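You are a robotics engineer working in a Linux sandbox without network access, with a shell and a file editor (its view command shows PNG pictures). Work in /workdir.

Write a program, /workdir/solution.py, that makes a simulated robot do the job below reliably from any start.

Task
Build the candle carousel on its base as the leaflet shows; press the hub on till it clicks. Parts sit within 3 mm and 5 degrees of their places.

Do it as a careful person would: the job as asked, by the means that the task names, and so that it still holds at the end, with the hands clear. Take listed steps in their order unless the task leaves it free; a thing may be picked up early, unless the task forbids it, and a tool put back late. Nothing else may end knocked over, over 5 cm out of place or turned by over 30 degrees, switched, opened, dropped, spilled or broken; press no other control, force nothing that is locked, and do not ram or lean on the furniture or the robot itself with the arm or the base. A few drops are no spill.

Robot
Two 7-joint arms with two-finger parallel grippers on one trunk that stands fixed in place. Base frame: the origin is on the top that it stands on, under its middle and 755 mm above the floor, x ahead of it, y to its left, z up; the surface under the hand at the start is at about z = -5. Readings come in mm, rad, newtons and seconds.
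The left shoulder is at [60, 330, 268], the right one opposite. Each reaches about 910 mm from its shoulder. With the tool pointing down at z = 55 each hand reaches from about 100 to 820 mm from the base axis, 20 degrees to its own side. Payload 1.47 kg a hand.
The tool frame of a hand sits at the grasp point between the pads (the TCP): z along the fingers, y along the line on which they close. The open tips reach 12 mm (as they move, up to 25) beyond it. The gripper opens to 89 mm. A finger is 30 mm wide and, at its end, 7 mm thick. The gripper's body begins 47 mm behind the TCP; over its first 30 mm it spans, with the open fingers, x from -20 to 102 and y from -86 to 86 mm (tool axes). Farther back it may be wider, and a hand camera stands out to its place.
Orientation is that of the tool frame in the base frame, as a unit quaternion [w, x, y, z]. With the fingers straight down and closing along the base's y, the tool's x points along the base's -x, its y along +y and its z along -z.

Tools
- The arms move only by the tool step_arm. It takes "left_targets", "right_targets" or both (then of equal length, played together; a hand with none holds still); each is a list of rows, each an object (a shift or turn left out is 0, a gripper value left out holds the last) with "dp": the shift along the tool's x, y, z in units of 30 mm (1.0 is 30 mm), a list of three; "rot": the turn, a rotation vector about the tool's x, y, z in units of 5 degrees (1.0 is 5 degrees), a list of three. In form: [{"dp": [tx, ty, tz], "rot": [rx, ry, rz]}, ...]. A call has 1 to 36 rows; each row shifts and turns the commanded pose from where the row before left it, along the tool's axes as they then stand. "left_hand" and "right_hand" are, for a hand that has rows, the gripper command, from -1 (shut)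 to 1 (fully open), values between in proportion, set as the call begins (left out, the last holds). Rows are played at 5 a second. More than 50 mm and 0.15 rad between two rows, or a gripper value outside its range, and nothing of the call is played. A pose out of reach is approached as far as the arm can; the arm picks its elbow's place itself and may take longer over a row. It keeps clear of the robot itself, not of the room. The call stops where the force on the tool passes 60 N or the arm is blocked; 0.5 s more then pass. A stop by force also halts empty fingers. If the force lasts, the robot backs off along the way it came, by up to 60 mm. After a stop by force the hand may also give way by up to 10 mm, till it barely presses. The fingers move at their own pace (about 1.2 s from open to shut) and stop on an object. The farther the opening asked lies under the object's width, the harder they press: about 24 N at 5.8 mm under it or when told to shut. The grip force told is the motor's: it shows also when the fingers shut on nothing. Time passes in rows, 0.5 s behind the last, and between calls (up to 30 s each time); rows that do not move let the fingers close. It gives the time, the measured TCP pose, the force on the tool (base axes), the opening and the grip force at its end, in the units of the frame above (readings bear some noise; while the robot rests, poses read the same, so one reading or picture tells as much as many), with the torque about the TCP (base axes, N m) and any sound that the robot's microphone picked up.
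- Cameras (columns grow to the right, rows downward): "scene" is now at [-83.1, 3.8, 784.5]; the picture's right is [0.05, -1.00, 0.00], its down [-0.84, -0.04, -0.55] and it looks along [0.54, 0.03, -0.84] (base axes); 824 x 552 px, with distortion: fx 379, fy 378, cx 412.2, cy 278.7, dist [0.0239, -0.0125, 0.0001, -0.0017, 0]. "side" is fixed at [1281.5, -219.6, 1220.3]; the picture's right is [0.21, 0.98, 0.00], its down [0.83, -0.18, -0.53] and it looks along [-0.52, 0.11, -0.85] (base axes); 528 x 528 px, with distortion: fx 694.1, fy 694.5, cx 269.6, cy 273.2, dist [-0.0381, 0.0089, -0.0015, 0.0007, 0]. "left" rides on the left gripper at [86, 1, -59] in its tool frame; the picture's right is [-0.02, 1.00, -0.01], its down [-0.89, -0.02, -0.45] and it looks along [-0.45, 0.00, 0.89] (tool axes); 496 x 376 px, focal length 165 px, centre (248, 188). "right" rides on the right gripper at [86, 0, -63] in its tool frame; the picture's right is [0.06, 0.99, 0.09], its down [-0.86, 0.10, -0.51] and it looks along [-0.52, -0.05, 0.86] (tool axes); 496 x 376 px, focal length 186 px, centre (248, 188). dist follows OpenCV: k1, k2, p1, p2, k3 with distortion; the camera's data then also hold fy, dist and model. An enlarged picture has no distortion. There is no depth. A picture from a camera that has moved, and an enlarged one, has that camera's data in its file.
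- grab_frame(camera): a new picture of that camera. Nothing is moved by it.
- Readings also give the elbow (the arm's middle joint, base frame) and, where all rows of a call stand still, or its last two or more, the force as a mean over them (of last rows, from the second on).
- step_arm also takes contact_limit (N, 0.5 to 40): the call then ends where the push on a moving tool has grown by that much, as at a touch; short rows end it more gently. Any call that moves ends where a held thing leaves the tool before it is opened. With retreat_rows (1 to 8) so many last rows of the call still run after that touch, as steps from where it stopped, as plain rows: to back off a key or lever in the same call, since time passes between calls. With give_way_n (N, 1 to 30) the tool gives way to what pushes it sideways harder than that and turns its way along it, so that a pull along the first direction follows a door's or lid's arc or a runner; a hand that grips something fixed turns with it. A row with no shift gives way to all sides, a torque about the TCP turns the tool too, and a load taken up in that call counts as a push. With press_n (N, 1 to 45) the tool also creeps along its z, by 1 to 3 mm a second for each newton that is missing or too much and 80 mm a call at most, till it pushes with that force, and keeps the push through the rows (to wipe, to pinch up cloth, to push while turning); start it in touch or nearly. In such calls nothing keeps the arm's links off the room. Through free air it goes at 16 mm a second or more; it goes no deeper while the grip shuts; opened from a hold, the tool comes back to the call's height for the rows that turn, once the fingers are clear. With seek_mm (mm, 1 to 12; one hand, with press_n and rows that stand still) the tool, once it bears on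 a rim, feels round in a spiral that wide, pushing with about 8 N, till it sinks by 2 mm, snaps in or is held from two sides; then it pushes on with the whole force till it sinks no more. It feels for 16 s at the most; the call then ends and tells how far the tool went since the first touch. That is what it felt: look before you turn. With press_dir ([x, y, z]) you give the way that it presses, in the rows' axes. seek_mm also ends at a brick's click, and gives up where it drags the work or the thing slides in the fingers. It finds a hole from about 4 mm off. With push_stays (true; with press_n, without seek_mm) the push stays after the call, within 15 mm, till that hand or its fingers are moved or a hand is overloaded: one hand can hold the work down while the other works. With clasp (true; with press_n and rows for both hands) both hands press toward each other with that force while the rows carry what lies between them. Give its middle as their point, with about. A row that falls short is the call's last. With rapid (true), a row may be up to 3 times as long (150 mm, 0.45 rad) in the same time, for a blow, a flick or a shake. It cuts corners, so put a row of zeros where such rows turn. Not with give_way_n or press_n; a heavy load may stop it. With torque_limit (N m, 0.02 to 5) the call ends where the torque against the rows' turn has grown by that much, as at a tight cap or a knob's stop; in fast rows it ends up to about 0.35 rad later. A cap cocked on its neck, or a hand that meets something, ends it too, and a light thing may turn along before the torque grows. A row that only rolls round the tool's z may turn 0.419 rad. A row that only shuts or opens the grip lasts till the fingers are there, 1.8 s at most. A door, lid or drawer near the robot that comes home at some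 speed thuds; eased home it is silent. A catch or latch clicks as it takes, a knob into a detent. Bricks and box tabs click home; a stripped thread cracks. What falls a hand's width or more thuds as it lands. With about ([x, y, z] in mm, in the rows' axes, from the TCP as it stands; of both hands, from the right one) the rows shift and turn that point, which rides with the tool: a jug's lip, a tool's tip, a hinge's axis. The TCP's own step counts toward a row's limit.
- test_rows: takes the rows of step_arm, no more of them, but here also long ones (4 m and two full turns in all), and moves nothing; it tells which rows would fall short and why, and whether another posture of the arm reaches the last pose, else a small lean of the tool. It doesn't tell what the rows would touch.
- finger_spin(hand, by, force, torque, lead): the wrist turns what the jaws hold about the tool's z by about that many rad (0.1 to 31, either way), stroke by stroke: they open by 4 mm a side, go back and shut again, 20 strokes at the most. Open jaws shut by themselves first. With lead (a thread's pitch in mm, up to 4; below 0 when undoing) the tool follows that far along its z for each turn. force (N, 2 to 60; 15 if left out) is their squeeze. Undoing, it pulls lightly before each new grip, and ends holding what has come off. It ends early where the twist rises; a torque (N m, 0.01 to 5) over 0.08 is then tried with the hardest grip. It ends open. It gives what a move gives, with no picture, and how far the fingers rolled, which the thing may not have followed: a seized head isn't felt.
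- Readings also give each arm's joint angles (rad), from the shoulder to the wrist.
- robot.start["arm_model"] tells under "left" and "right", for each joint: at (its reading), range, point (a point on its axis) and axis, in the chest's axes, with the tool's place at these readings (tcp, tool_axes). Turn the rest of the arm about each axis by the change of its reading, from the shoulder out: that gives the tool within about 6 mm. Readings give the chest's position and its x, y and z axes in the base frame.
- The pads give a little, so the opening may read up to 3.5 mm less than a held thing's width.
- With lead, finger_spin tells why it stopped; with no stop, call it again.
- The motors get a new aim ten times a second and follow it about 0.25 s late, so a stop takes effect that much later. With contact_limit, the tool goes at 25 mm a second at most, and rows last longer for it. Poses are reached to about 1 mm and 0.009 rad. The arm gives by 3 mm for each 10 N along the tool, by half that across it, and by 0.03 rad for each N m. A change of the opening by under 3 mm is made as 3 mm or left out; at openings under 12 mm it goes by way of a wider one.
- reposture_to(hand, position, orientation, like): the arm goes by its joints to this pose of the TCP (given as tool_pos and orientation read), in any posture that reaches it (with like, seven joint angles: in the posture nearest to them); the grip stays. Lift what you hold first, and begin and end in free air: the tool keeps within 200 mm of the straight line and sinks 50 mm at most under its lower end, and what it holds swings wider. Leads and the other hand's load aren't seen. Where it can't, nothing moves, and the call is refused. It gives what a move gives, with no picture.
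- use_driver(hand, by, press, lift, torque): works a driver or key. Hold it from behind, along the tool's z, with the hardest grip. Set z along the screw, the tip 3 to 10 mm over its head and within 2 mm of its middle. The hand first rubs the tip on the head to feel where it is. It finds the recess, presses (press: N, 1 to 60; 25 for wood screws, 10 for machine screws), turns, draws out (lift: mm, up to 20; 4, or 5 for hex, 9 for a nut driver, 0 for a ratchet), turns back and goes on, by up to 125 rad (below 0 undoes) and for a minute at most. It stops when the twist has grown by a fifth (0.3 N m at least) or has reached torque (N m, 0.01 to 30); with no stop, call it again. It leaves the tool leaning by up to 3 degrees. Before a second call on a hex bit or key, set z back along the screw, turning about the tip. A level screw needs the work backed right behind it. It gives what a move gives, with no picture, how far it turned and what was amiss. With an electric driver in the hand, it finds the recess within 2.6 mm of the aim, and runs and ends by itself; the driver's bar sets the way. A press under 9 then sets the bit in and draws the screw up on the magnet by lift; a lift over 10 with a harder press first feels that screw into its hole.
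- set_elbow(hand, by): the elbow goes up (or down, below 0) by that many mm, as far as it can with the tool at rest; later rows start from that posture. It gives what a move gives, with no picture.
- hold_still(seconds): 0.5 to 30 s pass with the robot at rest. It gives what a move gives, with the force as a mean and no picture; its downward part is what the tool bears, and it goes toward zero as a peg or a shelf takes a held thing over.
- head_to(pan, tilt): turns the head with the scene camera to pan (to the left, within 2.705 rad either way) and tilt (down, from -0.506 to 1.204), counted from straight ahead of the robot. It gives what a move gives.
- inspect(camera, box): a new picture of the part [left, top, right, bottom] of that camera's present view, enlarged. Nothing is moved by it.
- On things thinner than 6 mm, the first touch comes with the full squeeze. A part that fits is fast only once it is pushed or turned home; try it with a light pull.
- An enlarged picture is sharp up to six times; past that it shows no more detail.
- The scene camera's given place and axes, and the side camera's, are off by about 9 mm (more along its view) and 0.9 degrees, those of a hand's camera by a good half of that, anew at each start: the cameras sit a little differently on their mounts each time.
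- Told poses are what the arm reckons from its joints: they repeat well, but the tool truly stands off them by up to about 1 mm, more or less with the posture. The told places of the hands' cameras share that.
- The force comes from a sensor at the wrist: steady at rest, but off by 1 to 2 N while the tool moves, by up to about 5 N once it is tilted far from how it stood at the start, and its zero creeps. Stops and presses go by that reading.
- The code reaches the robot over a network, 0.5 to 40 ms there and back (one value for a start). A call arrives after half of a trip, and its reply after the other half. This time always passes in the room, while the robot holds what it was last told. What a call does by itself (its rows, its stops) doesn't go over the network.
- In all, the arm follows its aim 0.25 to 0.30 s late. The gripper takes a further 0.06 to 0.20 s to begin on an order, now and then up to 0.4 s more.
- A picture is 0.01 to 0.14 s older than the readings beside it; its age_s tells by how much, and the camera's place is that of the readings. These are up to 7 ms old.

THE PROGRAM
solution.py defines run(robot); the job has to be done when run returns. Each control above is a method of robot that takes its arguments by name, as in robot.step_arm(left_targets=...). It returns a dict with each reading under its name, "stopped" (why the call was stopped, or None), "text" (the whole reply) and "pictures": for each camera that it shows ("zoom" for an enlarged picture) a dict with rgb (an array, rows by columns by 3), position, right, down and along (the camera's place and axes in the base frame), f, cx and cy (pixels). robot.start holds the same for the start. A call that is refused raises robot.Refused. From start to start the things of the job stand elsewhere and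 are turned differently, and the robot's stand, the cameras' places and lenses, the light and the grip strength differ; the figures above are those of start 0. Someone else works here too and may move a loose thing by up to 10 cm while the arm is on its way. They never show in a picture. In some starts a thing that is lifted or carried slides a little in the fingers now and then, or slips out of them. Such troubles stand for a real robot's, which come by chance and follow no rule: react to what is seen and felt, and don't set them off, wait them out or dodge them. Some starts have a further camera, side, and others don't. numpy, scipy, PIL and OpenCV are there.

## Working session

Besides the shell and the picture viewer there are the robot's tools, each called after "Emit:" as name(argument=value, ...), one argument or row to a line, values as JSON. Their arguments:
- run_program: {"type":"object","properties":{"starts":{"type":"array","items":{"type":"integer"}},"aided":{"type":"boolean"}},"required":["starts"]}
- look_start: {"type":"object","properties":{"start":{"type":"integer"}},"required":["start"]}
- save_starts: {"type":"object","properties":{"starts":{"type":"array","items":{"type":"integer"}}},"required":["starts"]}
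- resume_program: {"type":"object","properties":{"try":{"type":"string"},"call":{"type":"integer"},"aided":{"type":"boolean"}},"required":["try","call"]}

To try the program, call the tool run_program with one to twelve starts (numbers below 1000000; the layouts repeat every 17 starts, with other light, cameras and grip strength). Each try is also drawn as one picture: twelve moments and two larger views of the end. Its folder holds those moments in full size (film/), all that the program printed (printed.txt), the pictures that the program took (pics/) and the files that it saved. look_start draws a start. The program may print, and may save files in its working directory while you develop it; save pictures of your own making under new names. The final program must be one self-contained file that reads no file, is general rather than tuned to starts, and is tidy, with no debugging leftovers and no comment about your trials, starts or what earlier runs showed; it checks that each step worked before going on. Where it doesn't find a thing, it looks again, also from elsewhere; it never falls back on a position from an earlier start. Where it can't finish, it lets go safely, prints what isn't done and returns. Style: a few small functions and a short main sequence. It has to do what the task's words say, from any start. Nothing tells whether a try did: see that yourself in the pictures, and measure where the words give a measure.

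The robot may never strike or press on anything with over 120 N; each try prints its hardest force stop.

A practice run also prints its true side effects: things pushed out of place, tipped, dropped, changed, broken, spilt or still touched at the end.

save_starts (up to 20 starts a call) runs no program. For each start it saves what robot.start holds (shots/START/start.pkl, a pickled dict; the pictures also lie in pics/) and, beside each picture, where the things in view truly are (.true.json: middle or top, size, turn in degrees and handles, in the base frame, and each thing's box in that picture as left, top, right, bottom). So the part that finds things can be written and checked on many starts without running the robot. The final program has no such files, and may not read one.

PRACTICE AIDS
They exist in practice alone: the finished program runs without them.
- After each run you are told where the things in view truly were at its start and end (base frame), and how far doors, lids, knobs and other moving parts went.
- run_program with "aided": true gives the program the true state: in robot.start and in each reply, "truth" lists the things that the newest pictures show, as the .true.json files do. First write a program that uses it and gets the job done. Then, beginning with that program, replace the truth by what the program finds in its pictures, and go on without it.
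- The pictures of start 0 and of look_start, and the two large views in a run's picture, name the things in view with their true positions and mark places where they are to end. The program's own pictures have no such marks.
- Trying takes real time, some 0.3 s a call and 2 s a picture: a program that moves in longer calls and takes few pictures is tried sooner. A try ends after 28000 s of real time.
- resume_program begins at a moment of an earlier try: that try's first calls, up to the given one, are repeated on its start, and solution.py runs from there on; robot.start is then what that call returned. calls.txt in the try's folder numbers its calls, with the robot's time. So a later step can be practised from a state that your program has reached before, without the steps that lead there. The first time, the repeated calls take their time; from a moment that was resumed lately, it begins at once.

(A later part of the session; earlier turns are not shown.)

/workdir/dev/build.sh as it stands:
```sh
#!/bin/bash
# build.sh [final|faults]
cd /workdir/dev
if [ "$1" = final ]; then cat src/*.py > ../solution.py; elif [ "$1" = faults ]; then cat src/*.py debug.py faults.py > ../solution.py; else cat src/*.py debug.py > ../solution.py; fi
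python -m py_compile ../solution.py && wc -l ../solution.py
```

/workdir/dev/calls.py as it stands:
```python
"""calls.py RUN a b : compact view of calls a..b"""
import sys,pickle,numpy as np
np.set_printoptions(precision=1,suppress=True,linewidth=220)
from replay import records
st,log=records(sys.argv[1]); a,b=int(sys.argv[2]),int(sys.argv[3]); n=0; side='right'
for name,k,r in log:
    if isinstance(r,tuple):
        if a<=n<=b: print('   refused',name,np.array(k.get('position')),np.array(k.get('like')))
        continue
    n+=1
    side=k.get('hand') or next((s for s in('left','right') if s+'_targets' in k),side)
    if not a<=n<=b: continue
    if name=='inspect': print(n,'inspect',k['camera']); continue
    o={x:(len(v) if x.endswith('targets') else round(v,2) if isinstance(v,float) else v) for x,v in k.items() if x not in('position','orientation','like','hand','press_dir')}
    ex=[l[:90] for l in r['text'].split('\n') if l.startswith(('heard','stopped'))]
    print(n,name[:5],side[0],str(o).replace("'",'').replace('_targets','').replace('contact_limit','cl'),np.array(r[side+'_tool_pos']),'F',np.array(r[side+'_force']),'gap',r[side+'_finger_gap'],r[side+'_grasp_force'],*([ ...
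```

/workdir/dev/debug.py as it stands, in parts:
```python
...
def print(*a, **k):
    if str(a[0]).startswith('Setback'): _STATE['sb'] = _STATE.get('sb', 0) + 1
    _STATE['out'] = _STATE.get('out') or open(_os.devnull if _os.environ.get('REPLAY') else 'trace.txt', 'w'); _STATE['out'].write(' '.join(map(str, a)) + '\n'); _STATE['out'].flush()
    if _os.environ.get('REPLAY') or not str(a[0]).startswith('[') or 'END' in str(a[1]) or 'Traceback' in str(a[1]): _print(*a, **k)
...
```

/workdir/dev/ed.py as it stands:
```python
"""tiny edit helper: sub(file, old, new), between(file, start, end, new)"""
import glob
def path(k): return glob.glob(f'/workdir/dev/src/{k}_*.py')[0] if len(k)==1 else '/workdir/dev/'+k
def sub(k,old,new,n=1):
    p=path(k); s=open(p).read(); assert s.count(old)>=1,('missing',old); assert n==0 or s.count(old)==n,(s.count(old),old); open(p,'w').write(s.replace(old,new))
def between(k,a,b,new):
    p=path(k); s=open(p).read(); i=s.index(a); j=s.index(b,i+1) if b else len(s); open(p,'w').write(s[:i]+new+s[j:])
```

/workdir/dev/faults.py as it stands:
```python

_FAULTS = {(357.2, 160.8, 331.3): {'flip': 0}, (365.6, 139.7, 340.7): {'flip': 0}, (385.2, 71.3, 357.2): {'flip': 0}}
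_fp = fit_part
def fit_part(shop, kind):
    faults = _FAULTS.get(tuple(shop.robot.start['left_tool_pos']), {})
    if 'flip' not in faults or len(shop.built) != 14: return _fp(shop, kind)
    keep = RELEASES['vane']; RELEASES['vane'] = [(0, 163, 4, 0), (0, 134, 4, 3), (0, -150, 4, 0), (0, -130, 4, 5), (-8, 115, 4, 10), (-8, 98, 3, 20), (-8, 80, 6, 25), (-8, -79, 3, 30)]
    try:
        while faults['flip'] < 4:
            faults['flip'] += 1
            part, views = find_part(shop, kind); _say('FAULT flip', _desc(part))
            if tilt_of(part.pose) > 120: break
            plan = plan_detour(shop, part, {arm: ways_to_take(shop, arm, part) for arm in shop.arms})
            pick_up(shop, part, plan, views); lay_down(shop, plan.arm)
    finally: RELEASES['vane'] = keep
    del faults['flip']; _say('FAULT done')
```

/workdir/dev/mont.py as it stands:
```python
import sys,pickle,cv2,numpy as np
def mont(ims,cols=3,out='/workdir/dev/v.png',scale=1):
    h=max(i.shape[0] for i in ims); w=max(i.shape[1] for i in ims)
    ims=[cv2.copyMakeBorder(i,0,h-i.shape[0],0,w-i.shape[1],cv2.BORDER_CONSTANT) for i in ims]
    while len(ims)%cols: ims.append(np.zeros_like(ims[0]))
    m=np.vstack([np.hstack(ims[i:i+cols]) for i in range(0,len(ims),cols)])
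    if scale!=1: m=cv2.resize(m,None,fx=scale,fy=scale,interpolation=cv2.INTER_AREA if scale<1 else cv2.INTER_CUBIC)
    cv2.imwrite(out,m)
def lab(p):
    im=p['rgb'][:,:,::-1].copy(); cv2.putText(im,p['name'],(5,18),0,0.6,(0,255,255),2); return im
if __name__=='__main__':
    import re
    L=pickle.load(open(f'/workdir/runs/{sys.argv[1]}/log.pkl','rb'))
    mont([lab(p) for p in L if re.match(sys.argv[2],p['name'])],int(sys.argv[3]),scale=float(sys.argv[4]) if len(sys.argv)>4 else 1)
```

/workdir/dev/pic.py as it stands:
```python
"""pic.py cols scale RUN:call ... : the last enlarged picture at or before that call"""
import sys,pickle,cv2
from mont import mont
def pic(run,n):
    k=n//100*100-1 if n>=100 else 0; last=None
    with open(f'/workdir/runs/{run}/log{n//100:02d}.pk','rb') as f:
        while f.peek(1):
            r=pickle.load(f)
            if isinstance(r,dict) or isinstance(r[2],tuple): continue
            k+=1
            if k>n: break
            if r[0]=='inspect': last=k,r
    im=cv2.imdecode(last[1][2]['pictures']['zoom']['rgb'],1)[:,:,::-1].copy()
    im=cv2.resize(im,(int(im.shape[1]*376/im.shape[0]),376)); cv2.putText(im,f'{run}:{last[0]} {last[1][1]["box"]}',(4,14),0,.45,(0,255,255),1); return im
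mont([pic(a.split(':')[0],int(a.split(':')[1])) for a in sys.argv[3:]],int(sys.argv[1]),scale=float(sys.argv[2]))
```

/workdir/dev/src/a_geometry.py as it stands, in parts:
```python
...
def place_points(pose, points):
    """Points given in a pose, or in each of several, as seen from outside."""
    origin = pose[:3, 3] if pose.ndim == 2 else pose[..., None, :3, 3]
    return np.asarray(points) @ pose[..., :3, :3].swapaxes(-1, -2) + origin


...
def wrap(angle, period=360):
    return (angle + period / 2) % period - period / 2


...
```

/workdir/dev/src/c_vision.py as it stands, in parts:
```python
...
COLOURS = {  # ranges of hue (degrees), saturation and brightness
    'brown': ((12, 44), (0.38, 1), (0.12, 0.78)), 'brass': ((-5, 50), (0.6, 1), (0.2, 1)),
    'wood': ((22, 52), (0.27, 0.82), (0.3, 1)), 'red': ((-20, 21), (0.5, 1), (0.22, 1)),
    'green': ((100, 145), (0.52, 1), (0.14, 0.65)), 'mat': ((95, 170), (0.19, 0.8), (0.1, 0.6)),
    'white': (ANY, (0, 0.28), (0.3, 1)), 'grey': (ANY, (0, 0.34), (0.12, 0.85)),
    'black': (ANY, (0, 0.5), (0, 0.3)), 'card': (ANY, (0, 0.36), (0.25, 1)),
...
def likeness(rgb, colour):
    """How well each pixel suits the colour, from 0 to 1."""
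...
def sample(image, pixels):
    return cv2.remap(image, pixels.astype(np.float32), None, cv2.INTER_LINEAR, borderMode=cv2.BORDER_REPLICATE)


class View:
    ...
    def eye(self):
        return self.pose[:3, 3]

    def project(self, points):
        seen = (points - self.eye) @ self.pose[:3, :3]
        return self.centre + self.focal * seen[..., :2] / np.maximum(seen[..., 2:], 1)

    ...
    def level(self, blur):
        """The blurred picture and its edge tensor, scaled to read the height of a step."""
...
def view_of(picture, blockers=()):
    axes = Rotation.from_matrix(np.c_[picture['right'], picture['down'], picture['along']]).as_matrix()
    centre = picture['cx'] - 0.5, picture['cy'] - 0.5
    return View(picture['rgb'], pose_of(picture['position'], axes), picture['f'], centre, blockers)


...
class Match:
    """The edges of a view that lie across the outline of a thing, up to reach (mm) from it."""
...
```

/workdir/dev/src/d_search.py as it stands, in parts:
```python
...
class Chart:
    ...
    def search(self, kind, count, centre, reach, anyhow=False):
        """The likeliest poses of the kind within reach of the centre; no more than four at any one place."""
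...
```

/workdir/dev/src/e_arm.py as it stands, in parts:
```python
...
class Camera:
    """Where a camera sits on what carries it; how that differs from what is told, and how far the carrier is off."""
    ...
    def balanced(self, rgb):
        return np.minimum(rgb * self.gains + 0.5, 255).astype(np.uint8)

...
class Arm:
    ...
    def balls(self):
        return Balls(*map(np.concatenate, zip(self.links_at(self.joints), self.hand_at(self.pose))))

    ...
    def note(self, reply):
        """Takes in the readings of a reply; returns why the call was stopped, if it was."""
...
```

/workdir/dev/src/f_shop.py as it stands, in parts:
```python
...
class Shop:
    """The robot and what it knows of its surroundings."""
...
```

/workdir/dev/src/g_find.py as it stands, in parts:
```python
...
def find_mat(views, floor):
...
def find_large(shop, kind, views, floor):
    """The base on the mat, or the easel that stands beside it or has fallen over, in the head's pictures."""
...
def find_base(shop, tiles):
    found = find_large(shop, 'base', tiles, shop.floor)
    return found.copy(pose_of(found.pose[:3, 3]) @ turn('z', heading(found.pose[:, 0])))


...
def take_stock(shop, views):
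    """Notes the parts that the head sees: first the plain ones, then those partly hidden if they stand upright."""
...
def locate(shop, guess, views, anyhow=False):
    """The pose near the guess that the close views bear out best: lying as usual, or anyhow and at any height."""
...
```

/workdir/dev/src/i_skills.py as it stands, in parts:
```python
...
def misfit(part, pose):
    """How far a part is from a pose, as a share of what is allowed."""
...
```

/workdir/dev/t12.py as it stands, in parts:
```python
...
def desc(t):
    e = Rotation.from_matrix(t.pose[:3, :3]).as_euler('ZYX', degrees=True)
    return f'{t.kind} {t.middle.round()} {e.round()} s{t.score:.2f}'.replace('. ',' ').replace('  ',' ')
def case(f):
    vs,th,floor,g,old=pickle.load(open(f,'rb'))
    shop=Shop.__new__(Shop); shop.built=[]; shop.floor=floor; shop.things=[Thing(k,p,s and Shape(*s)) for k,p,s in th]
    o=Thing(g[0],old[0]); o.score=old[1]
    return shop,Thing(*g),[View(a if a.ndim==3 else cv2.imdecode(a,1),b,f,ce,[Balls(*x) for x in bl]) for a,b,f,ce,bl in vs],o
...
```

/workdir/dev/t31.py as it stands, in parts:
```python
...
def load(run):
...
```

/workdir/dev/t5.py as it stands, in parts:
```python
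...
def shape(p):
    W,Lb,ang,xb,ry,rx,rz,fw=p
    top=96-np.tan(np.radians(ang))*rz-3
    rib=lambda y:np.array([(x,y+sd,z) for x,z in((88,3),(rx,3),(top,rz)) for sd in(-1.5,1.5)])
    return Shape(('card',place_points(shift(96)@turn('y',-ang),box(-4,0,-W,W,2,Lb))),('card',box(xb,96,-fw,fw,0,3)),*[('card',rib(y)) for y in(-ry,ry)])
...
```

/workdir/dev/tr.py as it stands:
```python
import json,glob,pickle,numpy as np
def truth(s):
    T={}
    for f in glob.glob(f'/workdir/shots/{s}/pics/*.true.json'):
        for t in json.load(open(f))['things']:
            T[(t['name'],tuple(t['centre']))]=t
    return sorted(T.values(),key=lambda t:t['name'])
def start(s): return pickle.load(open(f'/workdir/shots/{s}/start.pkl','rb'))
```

```bash
cd /workdir/dev; cat t12.py | head -30; cat src/d_search.py; python - <<'E'
import pickle,numpy as np
np.set_printoptions(precision=2,suppress=True,linewidth=220)
for r in pickle.load(open('cast.pk','rb')):
    if r[0]==329: print(*r[:7])
E
```

```text
from lib import *
def desc(t):
    e = Rotation.from_matrix(t.pose[:3, :3]).as_euler('ZYX', degrees=True)
    return f'{t.kind} {t.middle.round()} {e.round()} s{t.score:.2f}'.replace('. ',' ').replace('  ',' ')
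def case(f):
    vs,th,floor,g,old=pickle.load(open(f,'rb'))
    shop=Shop.__new__(Shop); shop.built=[]; shop.floor=floor; shop.things=[Thing(k,p,s and Shape(*s)) for k,p,s in th]
    o=Thing(g[0],old[0]); o.score=old[1]
    return shop,Thing(*g),[View(a if a.ndim==3 else cv2.imdecode(a,1),b,f,ce,[Balls(*x) for x in bl]) for a,b,f,ce,bl in vs],o
if __name__=='__main__':
  for f in sorted(sum((glob.glob(p) for p in sys.argv[2:]),[])):
    shop,g,views,o=case(f)
    if g.kind not in sys.argv[1]: continue
    t0=time.time(); a=locate(shop,g,views); t1=time.time(); b=locate(shop,g,views,(0,15,30,45),True)
    print(f[-12:-3],desc(o),'|',desc(a)[len(g.kind):],f'{t1-t0:.0f}s |',desc(b)[len(g.kind):],f'{time.time()-t1:.0f}s')


# ---------------------------------------------------------------- searching a picture

DIRECTIONS = 16


class Chart:
    """A view from above, with maps of where it shows edges that the known things do not account for."""

    def __init__(self, views, floor, low, high, known=(), slack=3.0):
        self.floor, self.low, self.high, self.slack = floor, np.array(low, float), np.array(high, float), slack
        self.view = view = from_above(views, floor, self.low, self.high, slack / 2)
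        ground = floor_grid(floor, self.low, self.high, 2 * slack)
        points = ground.reshape(-1, 3)
        shown = np.any([source.shows(points) for source in views], 0)
        screens = [thing for thing in known if thing.kind == 'easel']
        for screen in view.blockers + screens:
            shown[shown] = ~screen.hides(view.eye, points[shown])
        self.open = cv2.resize(shown.reshape(ground.shape[:2]).astype(np.uint8), view.size)
        for thing in known:
            if thing not in screens:
                blot_out(self.open, outline_pixels(thing, view, known))
        self.maps = {}

    def edge_maps(self, colour):
        if colour not in self.maps:
            smooth, tensor = self.view.level(BLURS[0])
            suits = likeness(smooth, colour) if colour in COLOURS else None
            layers = []
            for angle in np.arange(DIRECTIONS) * 2 * np.pi / DIRECTIONS:
                step = np.sqrt(np.maximum(tensor @ np.float32([np.cos(2 * angle), np.sin(2 * angle)]), 0))
                sides = [cv2.warpAffine(suits, np.c_[np.eye(2), [way * np.cos(angle), way * np.sin(angle)]],
                                        self.view.size) for way in (1.6, -1.6) if suits is not None]
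                near = cv2.dilate(edge_value(step, *sides) * self.open, np.ones((3, 3), np.uint8))
                layers.append(np.pad(cv2.blur(near, (3, 3))[1:-1, 1:-1] * 255, 1).astype(np.uint8))
            self.maps[colour] = np.array(layers)
        return self.maps[colour]

    def scores(self, kind, rest, xs, ys):
        """How well the outline of the kind, lying so, meets the edges at each grid point."""
        view, rest = self.view, shift(z=self.floor) @ rest
        eye = place_points(inv(shift(xs.mean(), ys.mean()) @ rest), view.eye)
        points, outward, colours = rough_outline(kind, *np.round(6 * unit(eye - SHAPES[kind].middle)))
        points, outward = place_points(rest, points), outward @ rest[:3, :3].T
        scale = view.focal / np.maximum(view.eye[2] - points[:, 2:], 20)
        columns = view.centre[0] + scale * (points[:, :1] + xs - view.eye[0])
        rows = view.centre[1] - scale * (points[:, 1:2] + ys - view.eye[1])
        columns, rows = (np.clip(a + 0.5, 0, n - 1).astype(np.int32) for a, n in zip((columns, rows), view.size))
        layer = np.round(np.arctan2(-outward[:, 1], outward[:, 0]) * DIRECTIONS / 2 / np.pi).astype(np.int32)
        rows = (layer[:, None] % DIRECTIONS * view.size[1] + rows) * view.size[0]
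        total = sum(self.edge_maps(colour).take(rows[colours == colour, None, :] + columns[colours == colour, :, None])
                    .sum(0, np.uint16) for colour in set(colours))
        return total / (255 * len(points))

    def search(self, kind, count, centre, reach, anyhow=False):
        """The likeliest poses of the kind within reach of the centre; no more than four at any one place."""
        step, found, chosen = self.slack, [], []
        side = min(50 * step, (self.view.eye[2] - self.floor) / 3)
        for x, y in itertools.product(*(np.arange(a, b, side) for a, b in zip(self.low, self.high))):
            if norm(centre[:2] - (x + side / 2, y + side / 2)) > reach + 0.7 * side:
                continue
            xs, ys = x + np.arange(0, side, step), y + np.arange(0, side, step)
            for ways in rest_poses(kind, self.slack, anyhow):
                scores = np.array([self.scores(kind, way, xs, ys) for way in ways])
                best = scores.max(0)
                for i, j in zip(*np.nonzero((best == cv2.dilate(best, np.ones((9, 9)))) & (best > 0.2))):
                    found.append((best[i, j], shift(xs[i], ys[j], self.floor) @ ways[scores[:, i, j].argmax()]))
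        for _, pose in sorted(found, key=lambda item: -item[0])[:10 * count]:
            thing = Thing(kind, pose)
            if len(chosen) < count and sum(norm(thing.middle - other.middle) < 6 * step for other in chosen) < 4:
                chosen.append(thing)
        return chosen


def outline_pixels(thing, view, others):
    return view.project(Match(thing, view, 1, others).points).round().astype(int)


def blot_out(mask, pixels):
    for pixel in pixels:
        cv2.circle(mask, pixel.tolist(), 2, 0, -1)


@functools.cache
def rough_outline(kind, *direction):
    shape = SHAPES[kind]
    eye = shape.middle + unit(np.array(direction) + 0.01) * (500 + shape.radius)
    outline = shape.outline(eye, shape.radius / 40)
    chosen = np.linspace(0, len(outline[0]) - 1, 48).astype(int)
    return [values[chosen] for values in outline]


def resting(kind, pitch, roll):
    """The pose of the kind lying so on the level z = 0, with its middle over the origin."""
    shape, rest = SHAPES[kind], turn('y', pitch) @ turn('x', roll)
    x, y, _ = place_points(rest, shape.middle)
    return shift(-x, -y, -place_points(rest, shape.corners)[:, 2].min()) @ rest


@functools.cache
def rest_poses(kind, slack, anyhow):
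    """For each way the kind lies as a rule, or can lean anyhow, its poses all round."""
    ways = RESTS.get(kind, [(0, 0)]) + PROPPED.get(kind, [])
    if anyhow:
        ways = itertools.product(*((range(-60, 61, 20), range(-60, 91, 30)) if kind in ('vane', 'beam')
                                   else (range(0, 181, 18), [0])))
    step = min(30, np.degrees(3 * slack / SHAPES[kind].radius))
    return [[turn('z', yaw) @ resting(kind, pitch, roll)
             for yaw in np.arange(0, (360 if pitch % 180 or roll else PERIODS.get(kind, 360)) + 0.1, step)]
            for pitch, roll in ways]


def settle(thing, views, others, reach=5):
    """Fits a thing that rests on something. Only a vane leans freely; the rest mostly stand or lie."""
    lean = 12 if thing.kind == 'vane' else 9 if tilt_of(thing.pose) > 4 else 1 if thing.kind in PARTS else 0
    fit([thing], views, leeway((reach, reach, 0.8 * reach), (lean, lean, 15)), reach, others)
    if PERIODS.get(thing.kind) == 0:
        axis = thing.pose[:3, 2]
        thing.pose = pose_of(thing.pose[:3, 3]) @ turn('z', heading(axis)) @ turn('y', tilt_of(thing.pose))
    thing.score = agreement(thing, views, others)
    return thing.score


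def pick_out(candidates, view, others, least):
    """The candidates that the view bears out; no edge counts for two things."""
    unclaimed, chosen = np.ones(view.rgb.shape[:2], np.uint8), []
    for thing in others:
        if thing.kind in PARTS:
            blot_out(unclaimed, outline_pixels(thing, view, others))
    for thing in sorted(candidates, key=lambda candidate: -settle(candidate, [view], others)):
        if thing.score > least:
            pixels = outline_pixels(thing, view, others)
            thing.score *= unclaimed[tuple(pixels.T[::-1])].mean()
            if thing.score > least:
                chosen.append(thing)
                blot_out(unclaimed, pixels)
    return chosen
329 left [0.98 0.97 1.06] [41.71  0.54  0.76] [39.17  0.51  0.75] [115.86   0.3    0.38] [127.2    0.27   0.36]
329 right [0.99 1.03 0.98] [34.    0.49  0.71] [38.71  0.5   0.71] [126.67   0.23   0.31] [123.78   0.26   0.32]
329 scene [1.06 0.97 0.97] [47.14  0.47  0.69] [39.3   0.52  0.73] [132.41   0.31   0.36] [121.22   0.25   0.35]
```

```bash
cd /workdir/dev; cat > t51.py <<'E'
from t12 import *
def hsv(rgb): return cv2.cvtColor(rgb.reshape(1,-1,3).astype(np.float32)/255,cv2.COLOR_RGB2HSV)[0]
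rows=[]
for f in sorted(glob.glob('/workdir/runs/03[3-9]*/case*.pk')+glob.glob('/workdir/runs/04*/case*.pk')):
    shop,g,views,o=case(f)
    if o.score<0.42: continue
    for v in views:
        m=Match(o,v,.8,shop.things)
        if len(m.points)<10: continue
        px=v.project(m.points)-3*m.normals; c=sample(v.level(.8)[0],px[:,None])[:,0]
        for col in set(m.colours):
            k=m.colours==col
            if col in COLOURS and k.sum()>8:
                H=hsv(c[k]); H[:,0]=wrap(H[:,0]-120)+120
                rows.append((f.split('/')[-2],f[-7:-3],o.kind,col,np.median(H,0),likeness(c[k][None],col).mean(),o.score,v.eye[1]>0))
pickle.dump(rows,open('cols.pk','wb'))
for key in sorted({r[2:4] for r in rows}):
    R=[r for r in rows if r[2:4]==key]; A=np.array([np.r_[r[4],r[5]] for r in R])
    print(*key,len(R),COLOURS[key[1]],'\n    ',*np.percentile(A,[0,3,50,97,100],axis=0).T)
E
time python t51.py
```

```text
beam brown 112 ((12, 44), (0.38, 1), (0.12, 0.78)) 
     [14.46 15.56 25.58 42.66 44.75] [0.43 0.45 0.58 0.86 0.9 ] [0.22 0.29 0.46 0.57 0.6 ] [0.88 0.9  1.   1.   1.  ]
fir brown 107 ((12, 44), (0.38, 1), (0.12, 0.78)) 
     [ 19.69  23.31  34.19  45.28 137.82] [0.55 0.68 0.89 0.98 0.99] [0.15 0.18 0.27 0.46 0.51] [0.   0.53 0.81 1.   1.  ]
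fir green 124 ((100, 145), (0.52, 1), (0.14, 0.65)) 
     [105.67 110.64 124.93 138.15 140.52] [0.55 0.65 0.78 0.94 0.97] [0.19 0.22 0.34 0.42 0.46] [0.85 0.91 1.   1.   1.  ]
fir wood 59 ((22, 52), (0.27, 0.82), (0.3, 1)) 
     [ -4.98  -1.27  39.1  171.24 268.01] [0.05 0.07 0.73 0.95 0.98] [0.15 0.17 0.31 0.76 0.86] [0.   0.   0.47 1.   1.  ]
hub brass 116 ((-5, 50), (0.6, 1), (0.2, 1)) 
     [ 0.18  2.9  19.78 41.26 48.94] [0.83 0.85 0.97 0.99 1.  ] [0.36 0.37 0.46 0.57 0.59] [0.72 0.93 1.   1.   1.  ]
hub red 116 ((-20, 21), (0.5, 1), (0.22, 1)) 
     [-8.8  -6.23  5.28 17.42 18.79] [0.64 0.67 0.81 0.98 0.99] [0.43 0.45 0.65 0.81 0.84] [0.9  0.94 0.99 1.   1.  ]
post red 224 ((-20, 21), (0.5, 1), (0.22, 1)) 
     [-1.51  0.67 10.45 18.28 20.18] [0.64 0.72 0.92 0.98 0.99] [0.34 0.35 0.47 0.59 0.68] [0.9  0.94 0.99 1.   1.  ]
post wood 224 ((22, 52), (0.27, 0.82), (0.3, 1)) 
     [14.84 24.98 36.37 50.82 54.15] [0.36 0.4  0.55 0.72 0.81] [0.34 0.42 0.59 0.82 0.92] [0.31 0.64 1.   1.   1.  ]
snowman black 131 ((-999, 999), (0, 0.5), (0, 0.3)) 
     [-41.45 -18.36  85.48 233.14 253.52] [0.04 0.06 0.15 0.66 0.75] [0.03 0.04 0.12 0.24 0.27] [0.29 0.4  0.89 1.   1.  ]
snowman white 132 ((-999, 999), (0, 0.28), (0.3, 1)) 
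     [-23.86  -7.86  30.18  98.17 250.94] [0.03 0.05 0.12 0.23 0.28] [0.38 0.47 0.66 0.85 0.96] [0.59 0.67 0.94 0.98 1.  ]
snowman wood 107 ((22, 52), (0.27, 0.82), (0.3, 1)) 
     [  7.22  23.28  36.89 149.02 214.13] [0.03 0.06 0.49 0.89 0.97] [0.11 0.16 0.44 0.9  0.99] [0.   0.   0.89 1.   1.  ]
tealight white 248 ((-999, 999), (0, 0.28), (0.3, 1)) 
     [-23.14  -2.89  46.02 131.71 279.37] [0.01 0.02 0.11 0.19 0.26] [0.44 0.77 0.94 1.   1.  ] [0.72 1.   1.   1.   1.  ]
turntable brass 148 ((-5, 50), (0.6, 1), (0.2, 1)) 
     [ 4.96 29.04 39.73 47.7  50.06] [0.02 0.52 0.94 0.98 0.99] [0.33 0.35 0.49 0.77 1.  ] [0.   0.48 0.97 1.   1.  ]
turntable white 152 ((-999, 999), (0, 0.28), (0.3, 1)) 
     [-31.17 -19.4   34.33 169.1  277.46] [0.01 0.02 0.09 0.17 0.28] [0.43 0.7  0.86 1.   1.  ] [0.63 0.81 1.   1.   1.  ]
turntable wood 139 ((22, 52), (0.27, 0.82), (0.3, 1)) 
     [ 14.85  27.21  37.78  48.96 121.97] [0.16 0.36 0.51 0.61 0.64] [0.44 0.49 0.63 0.82 0.85] [0.   0.59 1.   1.   1.  ]
vane wood 756 ((22, 52), (0.27, 0.82), (0.3, 1)) 
     [20.61 23.22 35.76 47.45 62.55] [0.29 0.33 0.47 0.58 0.63] [0.37 0.47 0.79 0.97 1.  ] [0.17 0.78 1.   1.   1.  ]
real	0m18.917s
user	0m30.289s
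sys	0m0.748s
```

```bash
cd /workdir/dev; python - <<'E'
import pickle,numpy as np
np.set_printoptions(precision=2,suppress=True,linewidth=220)
rows=pickle.load(open('cols.pk','rb')); cast={(r[0],r[1]):r for r in pickle.load(open('cast.pk','rb'))}
out=[]
for run in sorted({r[0] for r in rows}):
    R=[r for r in rows if r[0]==run and r[2]=='vane']
    if R:
        A=np.array([r[4] for r in R]); n=int(run.split('start')[1]); out.append((np.median(A[:,0]),run,A[:,0].min().round(),A[:,0].max().round(),np.median(A,0),cast[n,'right'][2],cast[n,'right'][4][0].round(),cast[n,'right'][6][0].round(),round(min(r[6] for r in R),2)))
out.sort()
for o in out[:6]+out[-6:]: print(*o[1:])
for r in rows:
    if r[0]=='041_start329' and r[3] in('wood','brown'): print(*r[1:5],r[7])
E
python pic.py 4 0.6 041_start329:20 041_start329:27 041_start329:46 041_start329:491 2>&1 | tail -3; grep -n inspect ../runs/041_start329/calls.txt | head -20 | cut -c1-100
```

```text
041_start330 21.0 23.0 [22.32  0.49  0.89] [1.01 0.98 1.01] 27.0 141.0 0.81
039_start311 21.0 24.0 [22.38  0.44  0.81] [1.03 0.95 1.03] 44.0 147.0 0.88
037_start307 25.0 27.0 [25.75  0.46  0.83] [1.03 0.98 0.98] 30.0 130.0 0.79
041_start326 27.0 29.0 [27.58  0.56  0.68] [1.08 0.95 0.97] 34.0 145.0 0.89
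041_start325 27.0 31.0 [28.06  0.53  0.9 ] [1.1  0.96 0.95] 29.0 137.0 0.79
033_start218 28.0 33.0 [29.16  0.48  0.89] [1.04 0.95 1.01] 33.0 122.0 0.76
037_start308 45.0 47.0 [46.12  0.48  0.68] [1.02 0.99 0.98] 39.0 132.0 0.69
040_start318 46.0 52.0 [46.67  0.42  0.88] [0.97 0.99 1.05] 23.0 122.0 0.82
033_start210 36.0 47.0 [46.75  0.46  0.44] [1. 1. 1.] 16.0 140.0 0.6
037_start315 44.0 47.0 [46.81  0.47  0.58] [0.99 1.02 0.99] 31.0 120.0 0.85
038_start210 36.0 47.0 [46.85  0.46  0.43] [1. 1. 1.] 16.0 140.0 0.59
041_start329 60.0 63.0 [60.99  0.32  0.73] [0.99 1.03 0.98] 39.0 124.0 0.43
0090 turntable wood [34.72  0.46  0.62] True
0090 turntable wood [35.36  0.45  0.67] True
0136 snowman wood [39.07  0.63  0.37] False
0181 fir wood [35.99  0.7   0.25] False
0181 fir brown [28.59  0.79  0.22] False
0181 fir brown [29.63  0.78  0.18] True
0321 post wood [36.75  0.53  0.54] False
0321 post wood [36.49  0.55  0.48] False
0364 post wood [35.89  0.37  0.73] True
0364 post wood [36.2   0.46  0.56] False
0410 beam brown [29.98  0.62  0.49] True
0410 beam brown [30.7   0.61  0.45] False
0491 vane wood [61.43  0.32  0.74] False
0491 vane wood [60.07  0.33  0.71] False
0497 vane wood [60.76  0.32  0.73] False
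0497 vane wood [62.33  0.35  0.69] False
0504 vane wood [60.2   0.33  0.71] False
0504 vane wood [61.17  0.32  0.73] False
0520 vane wood [60.11  0.31  0.73] False
0520 vane wood [60.77  0.32  0.78] False
0540 vane wood [62.55  0.32  0.73] False
0540 vane wood [60.59  0.33  0.79] False
0546 vane wood [61.52  0.31  0.84] False
0546 vane wood [61.07  0.32  0.75] False
0552 vane wood [61.44  0.33  0.68] False
0552 vane wood [60.84  0.31  0.7 ] False
0560 vane wood [60.92  0.31  0.79] False
0560 vane wood [61.09  0.32  0.73] False
6:6 9.7 s inspect
7:7 9.7 s inspect
8:8 9.8 s inspect
9:9 9.8 s inspect
10:10 9.8 s inspect
11:11 9.9 s inspect
12:12 9.9 s inspect
13:13 9.9 s inspect
16:16 42.6 s inspect
19:19 46.5 s inspect
25:25 56.4 s inspect
31:31 61.5 s inspect
41:41 71.1 s inspect
46:46 77.0 s inspect
52:52 83.8 s inspect
55:55 87.7 s inspect
59:59 95.5 s inspect
65:65 102.9 s inspect
75:75 113.4 s inspect
79:79 118.7 s inspect
```

```bash
cd /workdir/dev; python calls.py 041_start329 1 675 q | grep inspect | awk '{printf "%s:%s ", $1, substr($3,1,1)}'; python pic.py 4 0.6 041_start329:16 041_start329:46 041_start329:52 041_start329:79 041_start329:479 041_start329:491 041_start329:520 041_start329:527 2>&1 | tail -3
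```

```text
6:s 7:s 8:s 9:s 10:s 11:s 12:s 13:s 16:r 19:r 25:r 31:r 41:r 46:r 52:l 55:l 59:l 65:l 75:l 79:l 82:s 83:s 87:l 90:l 99:l 106:l 115:l 116:s 121:l 122:s 127:l 128:s 133:l 136:l 141:l 148:l 156:l 157:s 162:l 163:s 168:l 169:s 176:l 181:l 186:l 193:l 199:l 200:s 205:l 206:s 211:l 212:s 217:l 221:l 225:l 232:l 239:l 240:s 245:l 246:s 251:l 252:s 259:r 266:r 274:l 277:l 286:r 293:r 300:r 301:s 306:r 307:s 312:r 313:s 318:l 321:l 328:l 335:l 340:l 341:s 346:l 347:s 352:l 353:s 358:l 364:l 370:l 377:l 387:l 388:s 393:l 394:s 399:l 400:s 406:l 410:l 414:l 421:l 426:l 427:s 432:l 433:s 438:l 439:s 444:l 447:l 451:l 458:l 464:l 465:s 470:l 471:s 478:l 479:s 488:r 491:r 494:r 497:r 500:r 504:r 507:r 512:r 516:r 520:r 522:s 523:s 524:s 525:s 526:s 527:s 528:s 529:s 530:s 531:s 532:s 533:s 537:r 540:r 543:r 546:r 549:r 552:r 556:r 560:r 564:r 567:r 570:r 577:l 583:r 589:l 595:r 598:r 601:r 604:r 608:l 611:l 616:r 621:l 624:l 629:r 632:r 637:l 640:l 647:r 650:r 658:l 665:r 672:l 
```

View /workdir/dev/v.png

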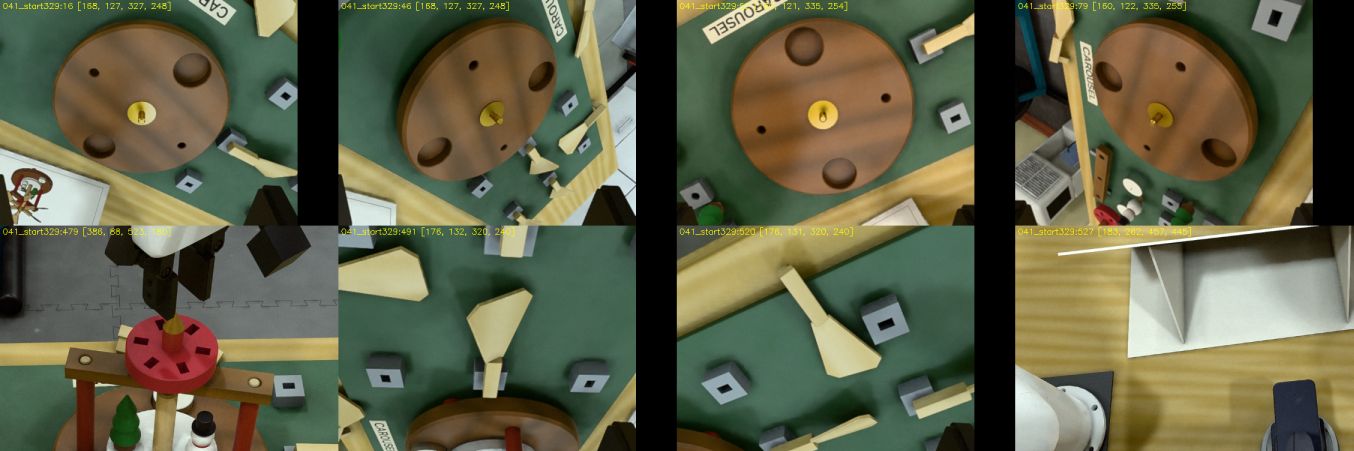

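```bash
cd /workdir/dev; grep -l "take_stock" t*.py; head -3 t3[4-7].py t4[0-2].py | cut -c1-200; cat lib.py | head -30
```

```text
t13.py
t20.py
t30.py
t34.py
==> t34.py <==
from t12 import *
import resource,time
print('base',resource.getrusage(0).ru_maxrss//1024)

==> t35.py <==
"""t35.py RUN...: saves the calibration views of runs (raw)"""
import sys,pickle
from replay import *

==> t36.py <==
from lib import *
import lib
def calcase(f):

==> t37.py <==
from t36 import *
def new(shop,base,views,errors):
    tries=[base.copy(pose_of(offset)@base.pose) for offset in 2*errors[0]*BEVELS[::2]]

==> t40.py <==
from t16 import *
shop,part,views=full(sys.argv[1],int(sys.argv[2])); shop.things.remove(part)
part=locate(shop,part,views,True); shop.things.append(part); print(desc(part))

==> t41.py <==
from t16 import *
from scipy.spatial import Delaunay
def com(kind):

==> t42.py <==
"""in-hand fits of the current code at each watch of a recorded run (old code drives)"""
import sys,glob,numpy as np,copy
from replay import replay
import glob,pickle,sys,time,json
for _f in sorted(glob.glob('/workdir/dev/src/*.py')): exec(compile(open(_f).read(),_f,'exec'))
from mont import mont
np.set_printoptions(precision=2,suppress=True,linewidth=170)
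def load(run): return {p['name']:p for p in pickle.load(open(f'/workdir/runs/{run}/log.pkl','rb'))}
NAMES={'carousel base':'base','carousel turntable':'turntable','carousel fir':'fir','carousel snowman':'snowman','tealight':'tealight','carousel post':'post','carousel beam':'beam','carousel vane':'vane','vane hub':'hub'}
import tr
def true_things(T):
    out=[]
    for t in T:
        if t['name'] not in NAMES: continue
        k=NAMES[t['name']]; mid={'base':(0,0,24),'vane':(46.5,0,3.5)}.get(k,(0,0,t['size'][2]/2))
        th=Thing(k,pose_of(t['centre'])@turn('z',t['yaw'])@turn('y',t['tilt'] if k=='vane' and t['tilt']<4 else 0)@shift(*-np.array(mid,float))); th.t=t; th.mid=np.array(mid,float); out.append(th)
    return out
def draw(view,things,sc=1,others=(),txt=True):
    im=cv2.resize(view.rgb[:,:,::-1],None,fx=sc,fy=sc,interpolation=cv2.INTER_CUBIC)
    for t in things:
        if (t.middle-view.eye)@view.pose[:3,2]<5: continue
        m=Match(t,view,1,[*things,*others])
        if not len(m.points): continue
        s=m.pull(np.zeros(len(m.points)))[1]
        for u,v in zip(view.project(m.points),s):
            x,y=((u+.5)*sc-.5).round().astype(int); im[y:y+1+(sc>1),x:x+1+(sc>1)]=(255,255,0) if v>.4 else (255,0,255)
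        if txt and t.kind not in('holder',):
            x,y=(view.project(t.middle)*sc).astype(int); cv2.putText(im,f'{t.kind[:4]} {s.mean():.2f}',(int(x)+10,int(y)-15),0,.4,(0,255,255),1)
    return im
```

```bash
cd /workdir/dev; cat > t52.py <<'E'
"""t52.py TAG [part]: bench + stock on the recorded head tiles of all runs, with the current code"""
from lib import *
import os
def hsv(rgb): return cv2.cvtColor(rgb.reshape(1,-1,3).astype(np.float32)/255,cv2.COLOR_RGB2HSV)[0]
def first(run):
    L=[]
    with open(f'/workdir/runs/{run}/log00.pk','rb') as f:
        s=pickle.load(f)
        while f.peek(1) and len(L)<22: L.append(pickle.load(f))
    return s,L
def bench(run):
    s,L=first(run)
    class R: start=s; Refused=KeyError
    shop=Shop(R); pics=[]
    for n,k,rep in L:
        if n=='inspect' and k['camera']=='scene': p=rep['pictures']['zoom']; pics.append((k['box'],dict(p,rgb=cv2.imdecode(p['rgb'],1))))
        elif pics: break
        else:
            for a in shop.arms: a.note(rep)
    shop.head=Camera('scene',pics[0][1]); V=[]
    for b,p in pics[1:]:
        v=view_of(p,[a.balls() for a in shop.arms]); v.rgb=shop.head.balanced(v.rgb); V.append(v)
    return shop,V[:-1],V[-1]
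if __name__=='__main__':
  runs={r.split('start')[1]:r for r in sorted(os.path.basename(p) for p in glob.glob('/workdir/runs/0[34]*_start*') if os.path.exists(p+'/log00.pk')) if r>='033'}
  out={}
  for run in list(runs.values())[int(sys.argv[2])::2]:
    shop,tiles,whole=bench(run); mat=find_mat([shop.head.whole],shop.floor); shop.things=[mat]
    pts=place_points(mat.pose,[(x,y,0) for x in range(-400,401,20) for y in range(-110,111,20)]); H=hsv(sample(whole.rgb,whole.project(pts)[None])); H=H[(H[:,0]>80)&(H[:,0]<200)]
    try:
        shop.things.append(find_large(shop,'easel',[whole,*tiles],shop.floor-12)); shop.things.append(find_base(shop,tiles)); take_stock(shop,tiles)
    except Setback as e: print(run,e)
    out[run]=(np.percentile(H,[25,50,75],axis=0),mat.shape.corners.max(0),[(t.kind,t.middle,t.score) for t in shop.things])
  pickle.dump(out,open(f'stock_{sys.argv[1]}{sys.argv[2]}.pk','wb'))
E
export OMP_NUM_THREADS=1 OPENBLAS_NUM_THREADS=1; time (python t52.py old 0 & python t52.py old 1; wait); cat tr.py | head -20
```

```text
033_start205 the easel is not to be seen
import json,glob,pickle,numpy as np
def truth(s):
    T={}
    for f in glob.glob(f'/workdir/shots/{s}/pics/*.true.json'):
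        for t in json.load(open(f))['things']:
            T[(t['name'],tuple(t['centre']))]=t
    return sorted(T.values(),key=lambda t:t['name'])
def start(s): return pickle.load(open(f'/workdir/shots/{s}/start.pkl','rb'))Traceback (most recent call last):
  File "/workdir/dev/t52.py", line 33, in <module>
    out[run]=(np.percentile(H,[25,50,75],axis=0),mat.shape.corners.max(0),[(t.kind,t.middle,t.score) for t in shop.things])
              ~~~~~~~~~~~~~^^^^^^^^^^^^^^^^^^^^^
    return _quantile_unchecked(
        a, q, axis, out, overwrite_input, method, keepdims, weights)
    return _ureduce(a,
                    func=_quantile_ureduce_func,
    ...<5 lines>...
                    overwrite_input=overwrite_input,
                    method=method)
    r = func(a, **kwargs)
    result = _quantile(arr,
                       quantiles=q,
    ...<2 lines>...
                       out=out,
                       weights=wgt)
    slices_having_nans = np.isnan(arr[-1, ...])
                                  ~~~^^^^^^^^^
IndexError: index -1 is out of bounds for axis 0 with size 0
Traceback (most recent call last):
  File "/workdir/dev/t52.py", line 33, in <module>
    out[run]=(np.percentile(H,[25,50,75],axis=0),mat.shape.corners.max(0),[(t.kind,t.middle,t.score) for t in shop.things])
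              ~~~~~~~~~~~~~^^^^^^^^^^^^^^^^^^^^^
IndexError: index -1 is out of bounds for axis 0 with size 0

real	0m36.698s
user	1m0.513s
sys	0m1.200s
```

```bash
cd /workdir/dev; python - <<'E'
from ed import *
sub('t52.py',"for b,p in pics[1:]:","for b,p in pics[:1]+[x for x in pics[1:] if x[0]!=pics[0][0]]:")
sub('t52.py',"V[:-1],V[-1]","V[1:],V[0]")
E
export OMP_NUM_THREADS=1 OPENBLAS_NUM_THREADS=1; time (python t52.py old 0 & python t52.py old 1; wait) 2>&1 | tail
```

```text
Still running in the background as job /tmp/bash_jobs.1000/5bf826189b03 (pid 27748).
```

```bash
cd /workdir/dev; cat /tmp/bash_jobs.1000/5bf826189b03/stdout; python - <<'E'
import pickle,numpy as np
np.set_printoptions(precision=2,suppress=True,linewidth=220)
O={**pickle.load(open('stock_old0.pk','rb')),**pickle.load(open('stock_old1.pk','rb'))}
A=np.array([o[0] for o in O.values()]); print(len(A))
for k in range(3): print(*np.percentile(A[:,k],[0,3,50,97,100],axis=0).T)
print(*np.percentile([o[1] for o in O.values()],[0,3,50,97,100],axis=0).T)
print(np.percentile([o[2][1][2] for o in O.values()],[0,3,50]),np.percentile([o[2][2][2] for o in O.values() if len(o[2])>2],[0,3,50]))
E
ls ../runs/041_start329 | grep -v "^d0\|^case\|^log"; head -c 600 ../runs/041_start329/printed.txt
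```

```text
60
[117.74 119.52 129.54 142.13 143.23] [0.06 0.2  0.26 0.32 0.33] [0.26 0.28 0.33 0.39 0.4 ]
[121.67 123.19 133.64 145.03 145.71] [0.22 0.23 0.28 0.34 0.36] [0.3  0.32 0.39 0.45 0.46]
[124.74 126.8  136.4  147.3  148.42] [0.24 0.24 0.31 0.38 0.39] [0.33 0.35 0.42 0.49 0.61]
[194.2  398.71 428.32 441.44 447.58] [131.64 134.93 138.44 150.91 155.83] [0. 0. 0. 0. 0.]
[0.56 0.6  0.82] [0. 0. 0.]
calls.txt
film
film.png
pics
printed.txt
solution.py
trace.txt
Stopped: no loose vane is to be seen. Not built in: vane, vane, vane, vane, vane, vane.
[675] END setbacks 0 real 1436s cpu 341s sim 1078.5
```

```bash
cd /workdir/dev; python - <<'E'
from ed import *
between('c',"    'brown': ((12, 44)","    'white':","""    'brown': ((9, 50), (0.35, 1), (0.12, 0.78)), 'brass': ((-5, 55), (0.6, 1), (0.2, 1)),
    'wood': ((15, 65), (0.24, 0.82), (0.3, 1)), 'red': ((-20, 22), (0.5, 1), (0.22, 1)),
    'green': ((96, 150), (0.52, 1), (0.14, 0.65)), 'mat': ((95, 170), (0.19, 0.8), (0.1, 0.6)),
""")
E
cat > t53.py <<'E'
import pickle,re,sys,numpy as np,collections
def studied(run):
    T=[]
    for l in open(f'/workdir/runs/{run}/trace.txt'):
        m=re.search(r'study .* -> (\w+) \[([^\]]*)\]',l)
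        if m: T.append((m[1],np.array(m[2].split(),float)))
    return T
for tag in sys.argv[1:]:
    O={**pickle.load(open(f'stock_{tag}0.pk','rb')),**pickle.load(open(f'stock_{tag}1.pk','rb'))}; good=collections.Counter(); bad=collections.Counter(); n=0
    for run,o in O.items():
        if 'is built' not in open(f'/workdir/runs/{run}/trace.txt').read(): continue
        T=studied(run); n+=1
        for k,m,s in o[2][3:]: (good if any(k==a and np.linalg.norm((m-b)[:2])<40 for a,b in T) else bad)[k]+=1
    print(tag,n,sorted(good.items()),'\n   bad',dict(bad))
E
export OMP_NUM_THREADS=1 OPENBLAS_NUM_THREADS=1; (python t52.py new 0 & python t52.py new 1; wait) 2>&1 | tail; python t53.py old new
```

```text
Still running in the background as job /tmp/bash_jobs.1000/9151520e41f5 (pid 27992).
```

```bash
cd /workdir/dev; tail -3 /tmp/bash_jobs.1000/9151520e41f5/std*; sed -i "s#if 'is built' not in open#if not __import__('os').path.exists(f'/workdir/runs/{run}/trace.txt') or 'is built' not in open#" t53.py; python t53.py old new
```

```text
old 42 [('beam', 39), ('fir', 39), ('hub', 40), ('post', 82), ('snowman', 39), ('tealight', 79), ('turntable', 38), ('vane', 230)] 
   bad {'turntable': 4, 'vane': 19, 'tealight': 4, 'beam': 3, 'hub': 2, 'post': 1, 'snowman': 1, 'fir': 1}
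new 42 [('beam', 39), ('fir', 39), ('hub', 40), ('post', 82), ('snowman', 39), ('tealight', 79), ('turntable', 38), ('vane', 228)] 
   bad {'turntable': 4, 'vane': 20, 'tealight': 4, 'beam': 3, 'hub': 2, 'snowman': 1, 'post': 1, 'fir': 1}tail: option used in invalid context -- 3
```

```bash
cd /workdir/dev; cat > t54.py <<'E'
from t12 import *
D=[]
for f in sorted(sum((glob.glob(p) for p in sys.argv[1:]),[])):
    shop,g,views,o=case(f)
    if g.kind not in ('vane','beam','fir'): continue
    a=locate(shop,g,views); D.append(a.score-o.score)
    if misfit(a,o.pose)>.5 or abs(D[-1])>.05: print(f[-24:-3],desc(o),'|',desc(a)[len(g.kind):])
print(len(D),np.percentile(D,[0,10,50,90]))
E
export OMP_NUM_THREADS=1 OPENBLAS_NUM_THREADS=1; python t54.py '../runs/041*/case*.pk' > o1.txt & python t54.py '../runs/040*/case*.pk' '../runs/038_start21*/case*.pk' > o2.txt; wait; cat o1.txt o2.txt
```

```text
041_start327/case0716 vane [ 336 -234  6.] [ 99 -23 89.] s0.33 |  [ 338 -249  1.] [ 89 -28 105.] s0.32
041_start327/case0747 vane [352 113  6.] [101 -15 -89.] s0.32 |  [348 93 10.] [-88 -23 94.] s0.31
041_start329/case0491 vane [ 531 -313  25.] [-95  3  1.] s0.50 |  [ 531 -313  25.] [-95  3  1.] s0.85
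041_start329/case0497 vane [ 520 -458  25.] [-95  3  1.] s0.46 |  [ 520 -458  25.] [-95  3  1.] s0.79
041_start329/case0504 vane [ 430 -450  24.] [-94  3  1.] s0.43 |  [ 431 -451  25.] [-94  3  1.] s0.73
041_start329/case0512 vane [ 698 -146  4.] [71 12 1.] s0.26 |  [ 702 -167  7.] [-117  0 -55.] s0.78
041_start329/case0520 vane [ 630 -374  13.] [-179  -0 -19.] s0.52 |  [ 630 -374  13.] [-179  -0 -19.] s0.80
041_start329/case0540 vane [ 531 -314  25.] [-94  3  1.] s0.44 |  [ 531 -313  25.] [-95  4  1.] s0.78
041_start329/case0546 vane [ 430 -451  24.] [-94  4  1.] s0.45 |  [ 430 -451  24.] [-94  3  1.] s0.80
041_start329/case0552 vane [ 531 -313  24.] [-95  3  1.] s0.51 |  [ 531 -313  24.] [-95  3  1.] s0.85
041_start329/case0560 vane [ 430 -451  24.] [-95  3  1.] s0.47 |  [ 520 -458  24.] [-95  3  1.] s0.83
71 [-0.02 -0.    0.    0.3 ]
040_start318/case0521 vane [ 585 -194  24.] [-51  3  1.] s0.82 |  [ 585 -194  24.] [-51  3  1.] s0.90
117 [-0.03 -0.   -0.    0.  ]
```

```bash
cd /workdir/dev; ./build.sh
```

```text
2212 ../solution.py
```

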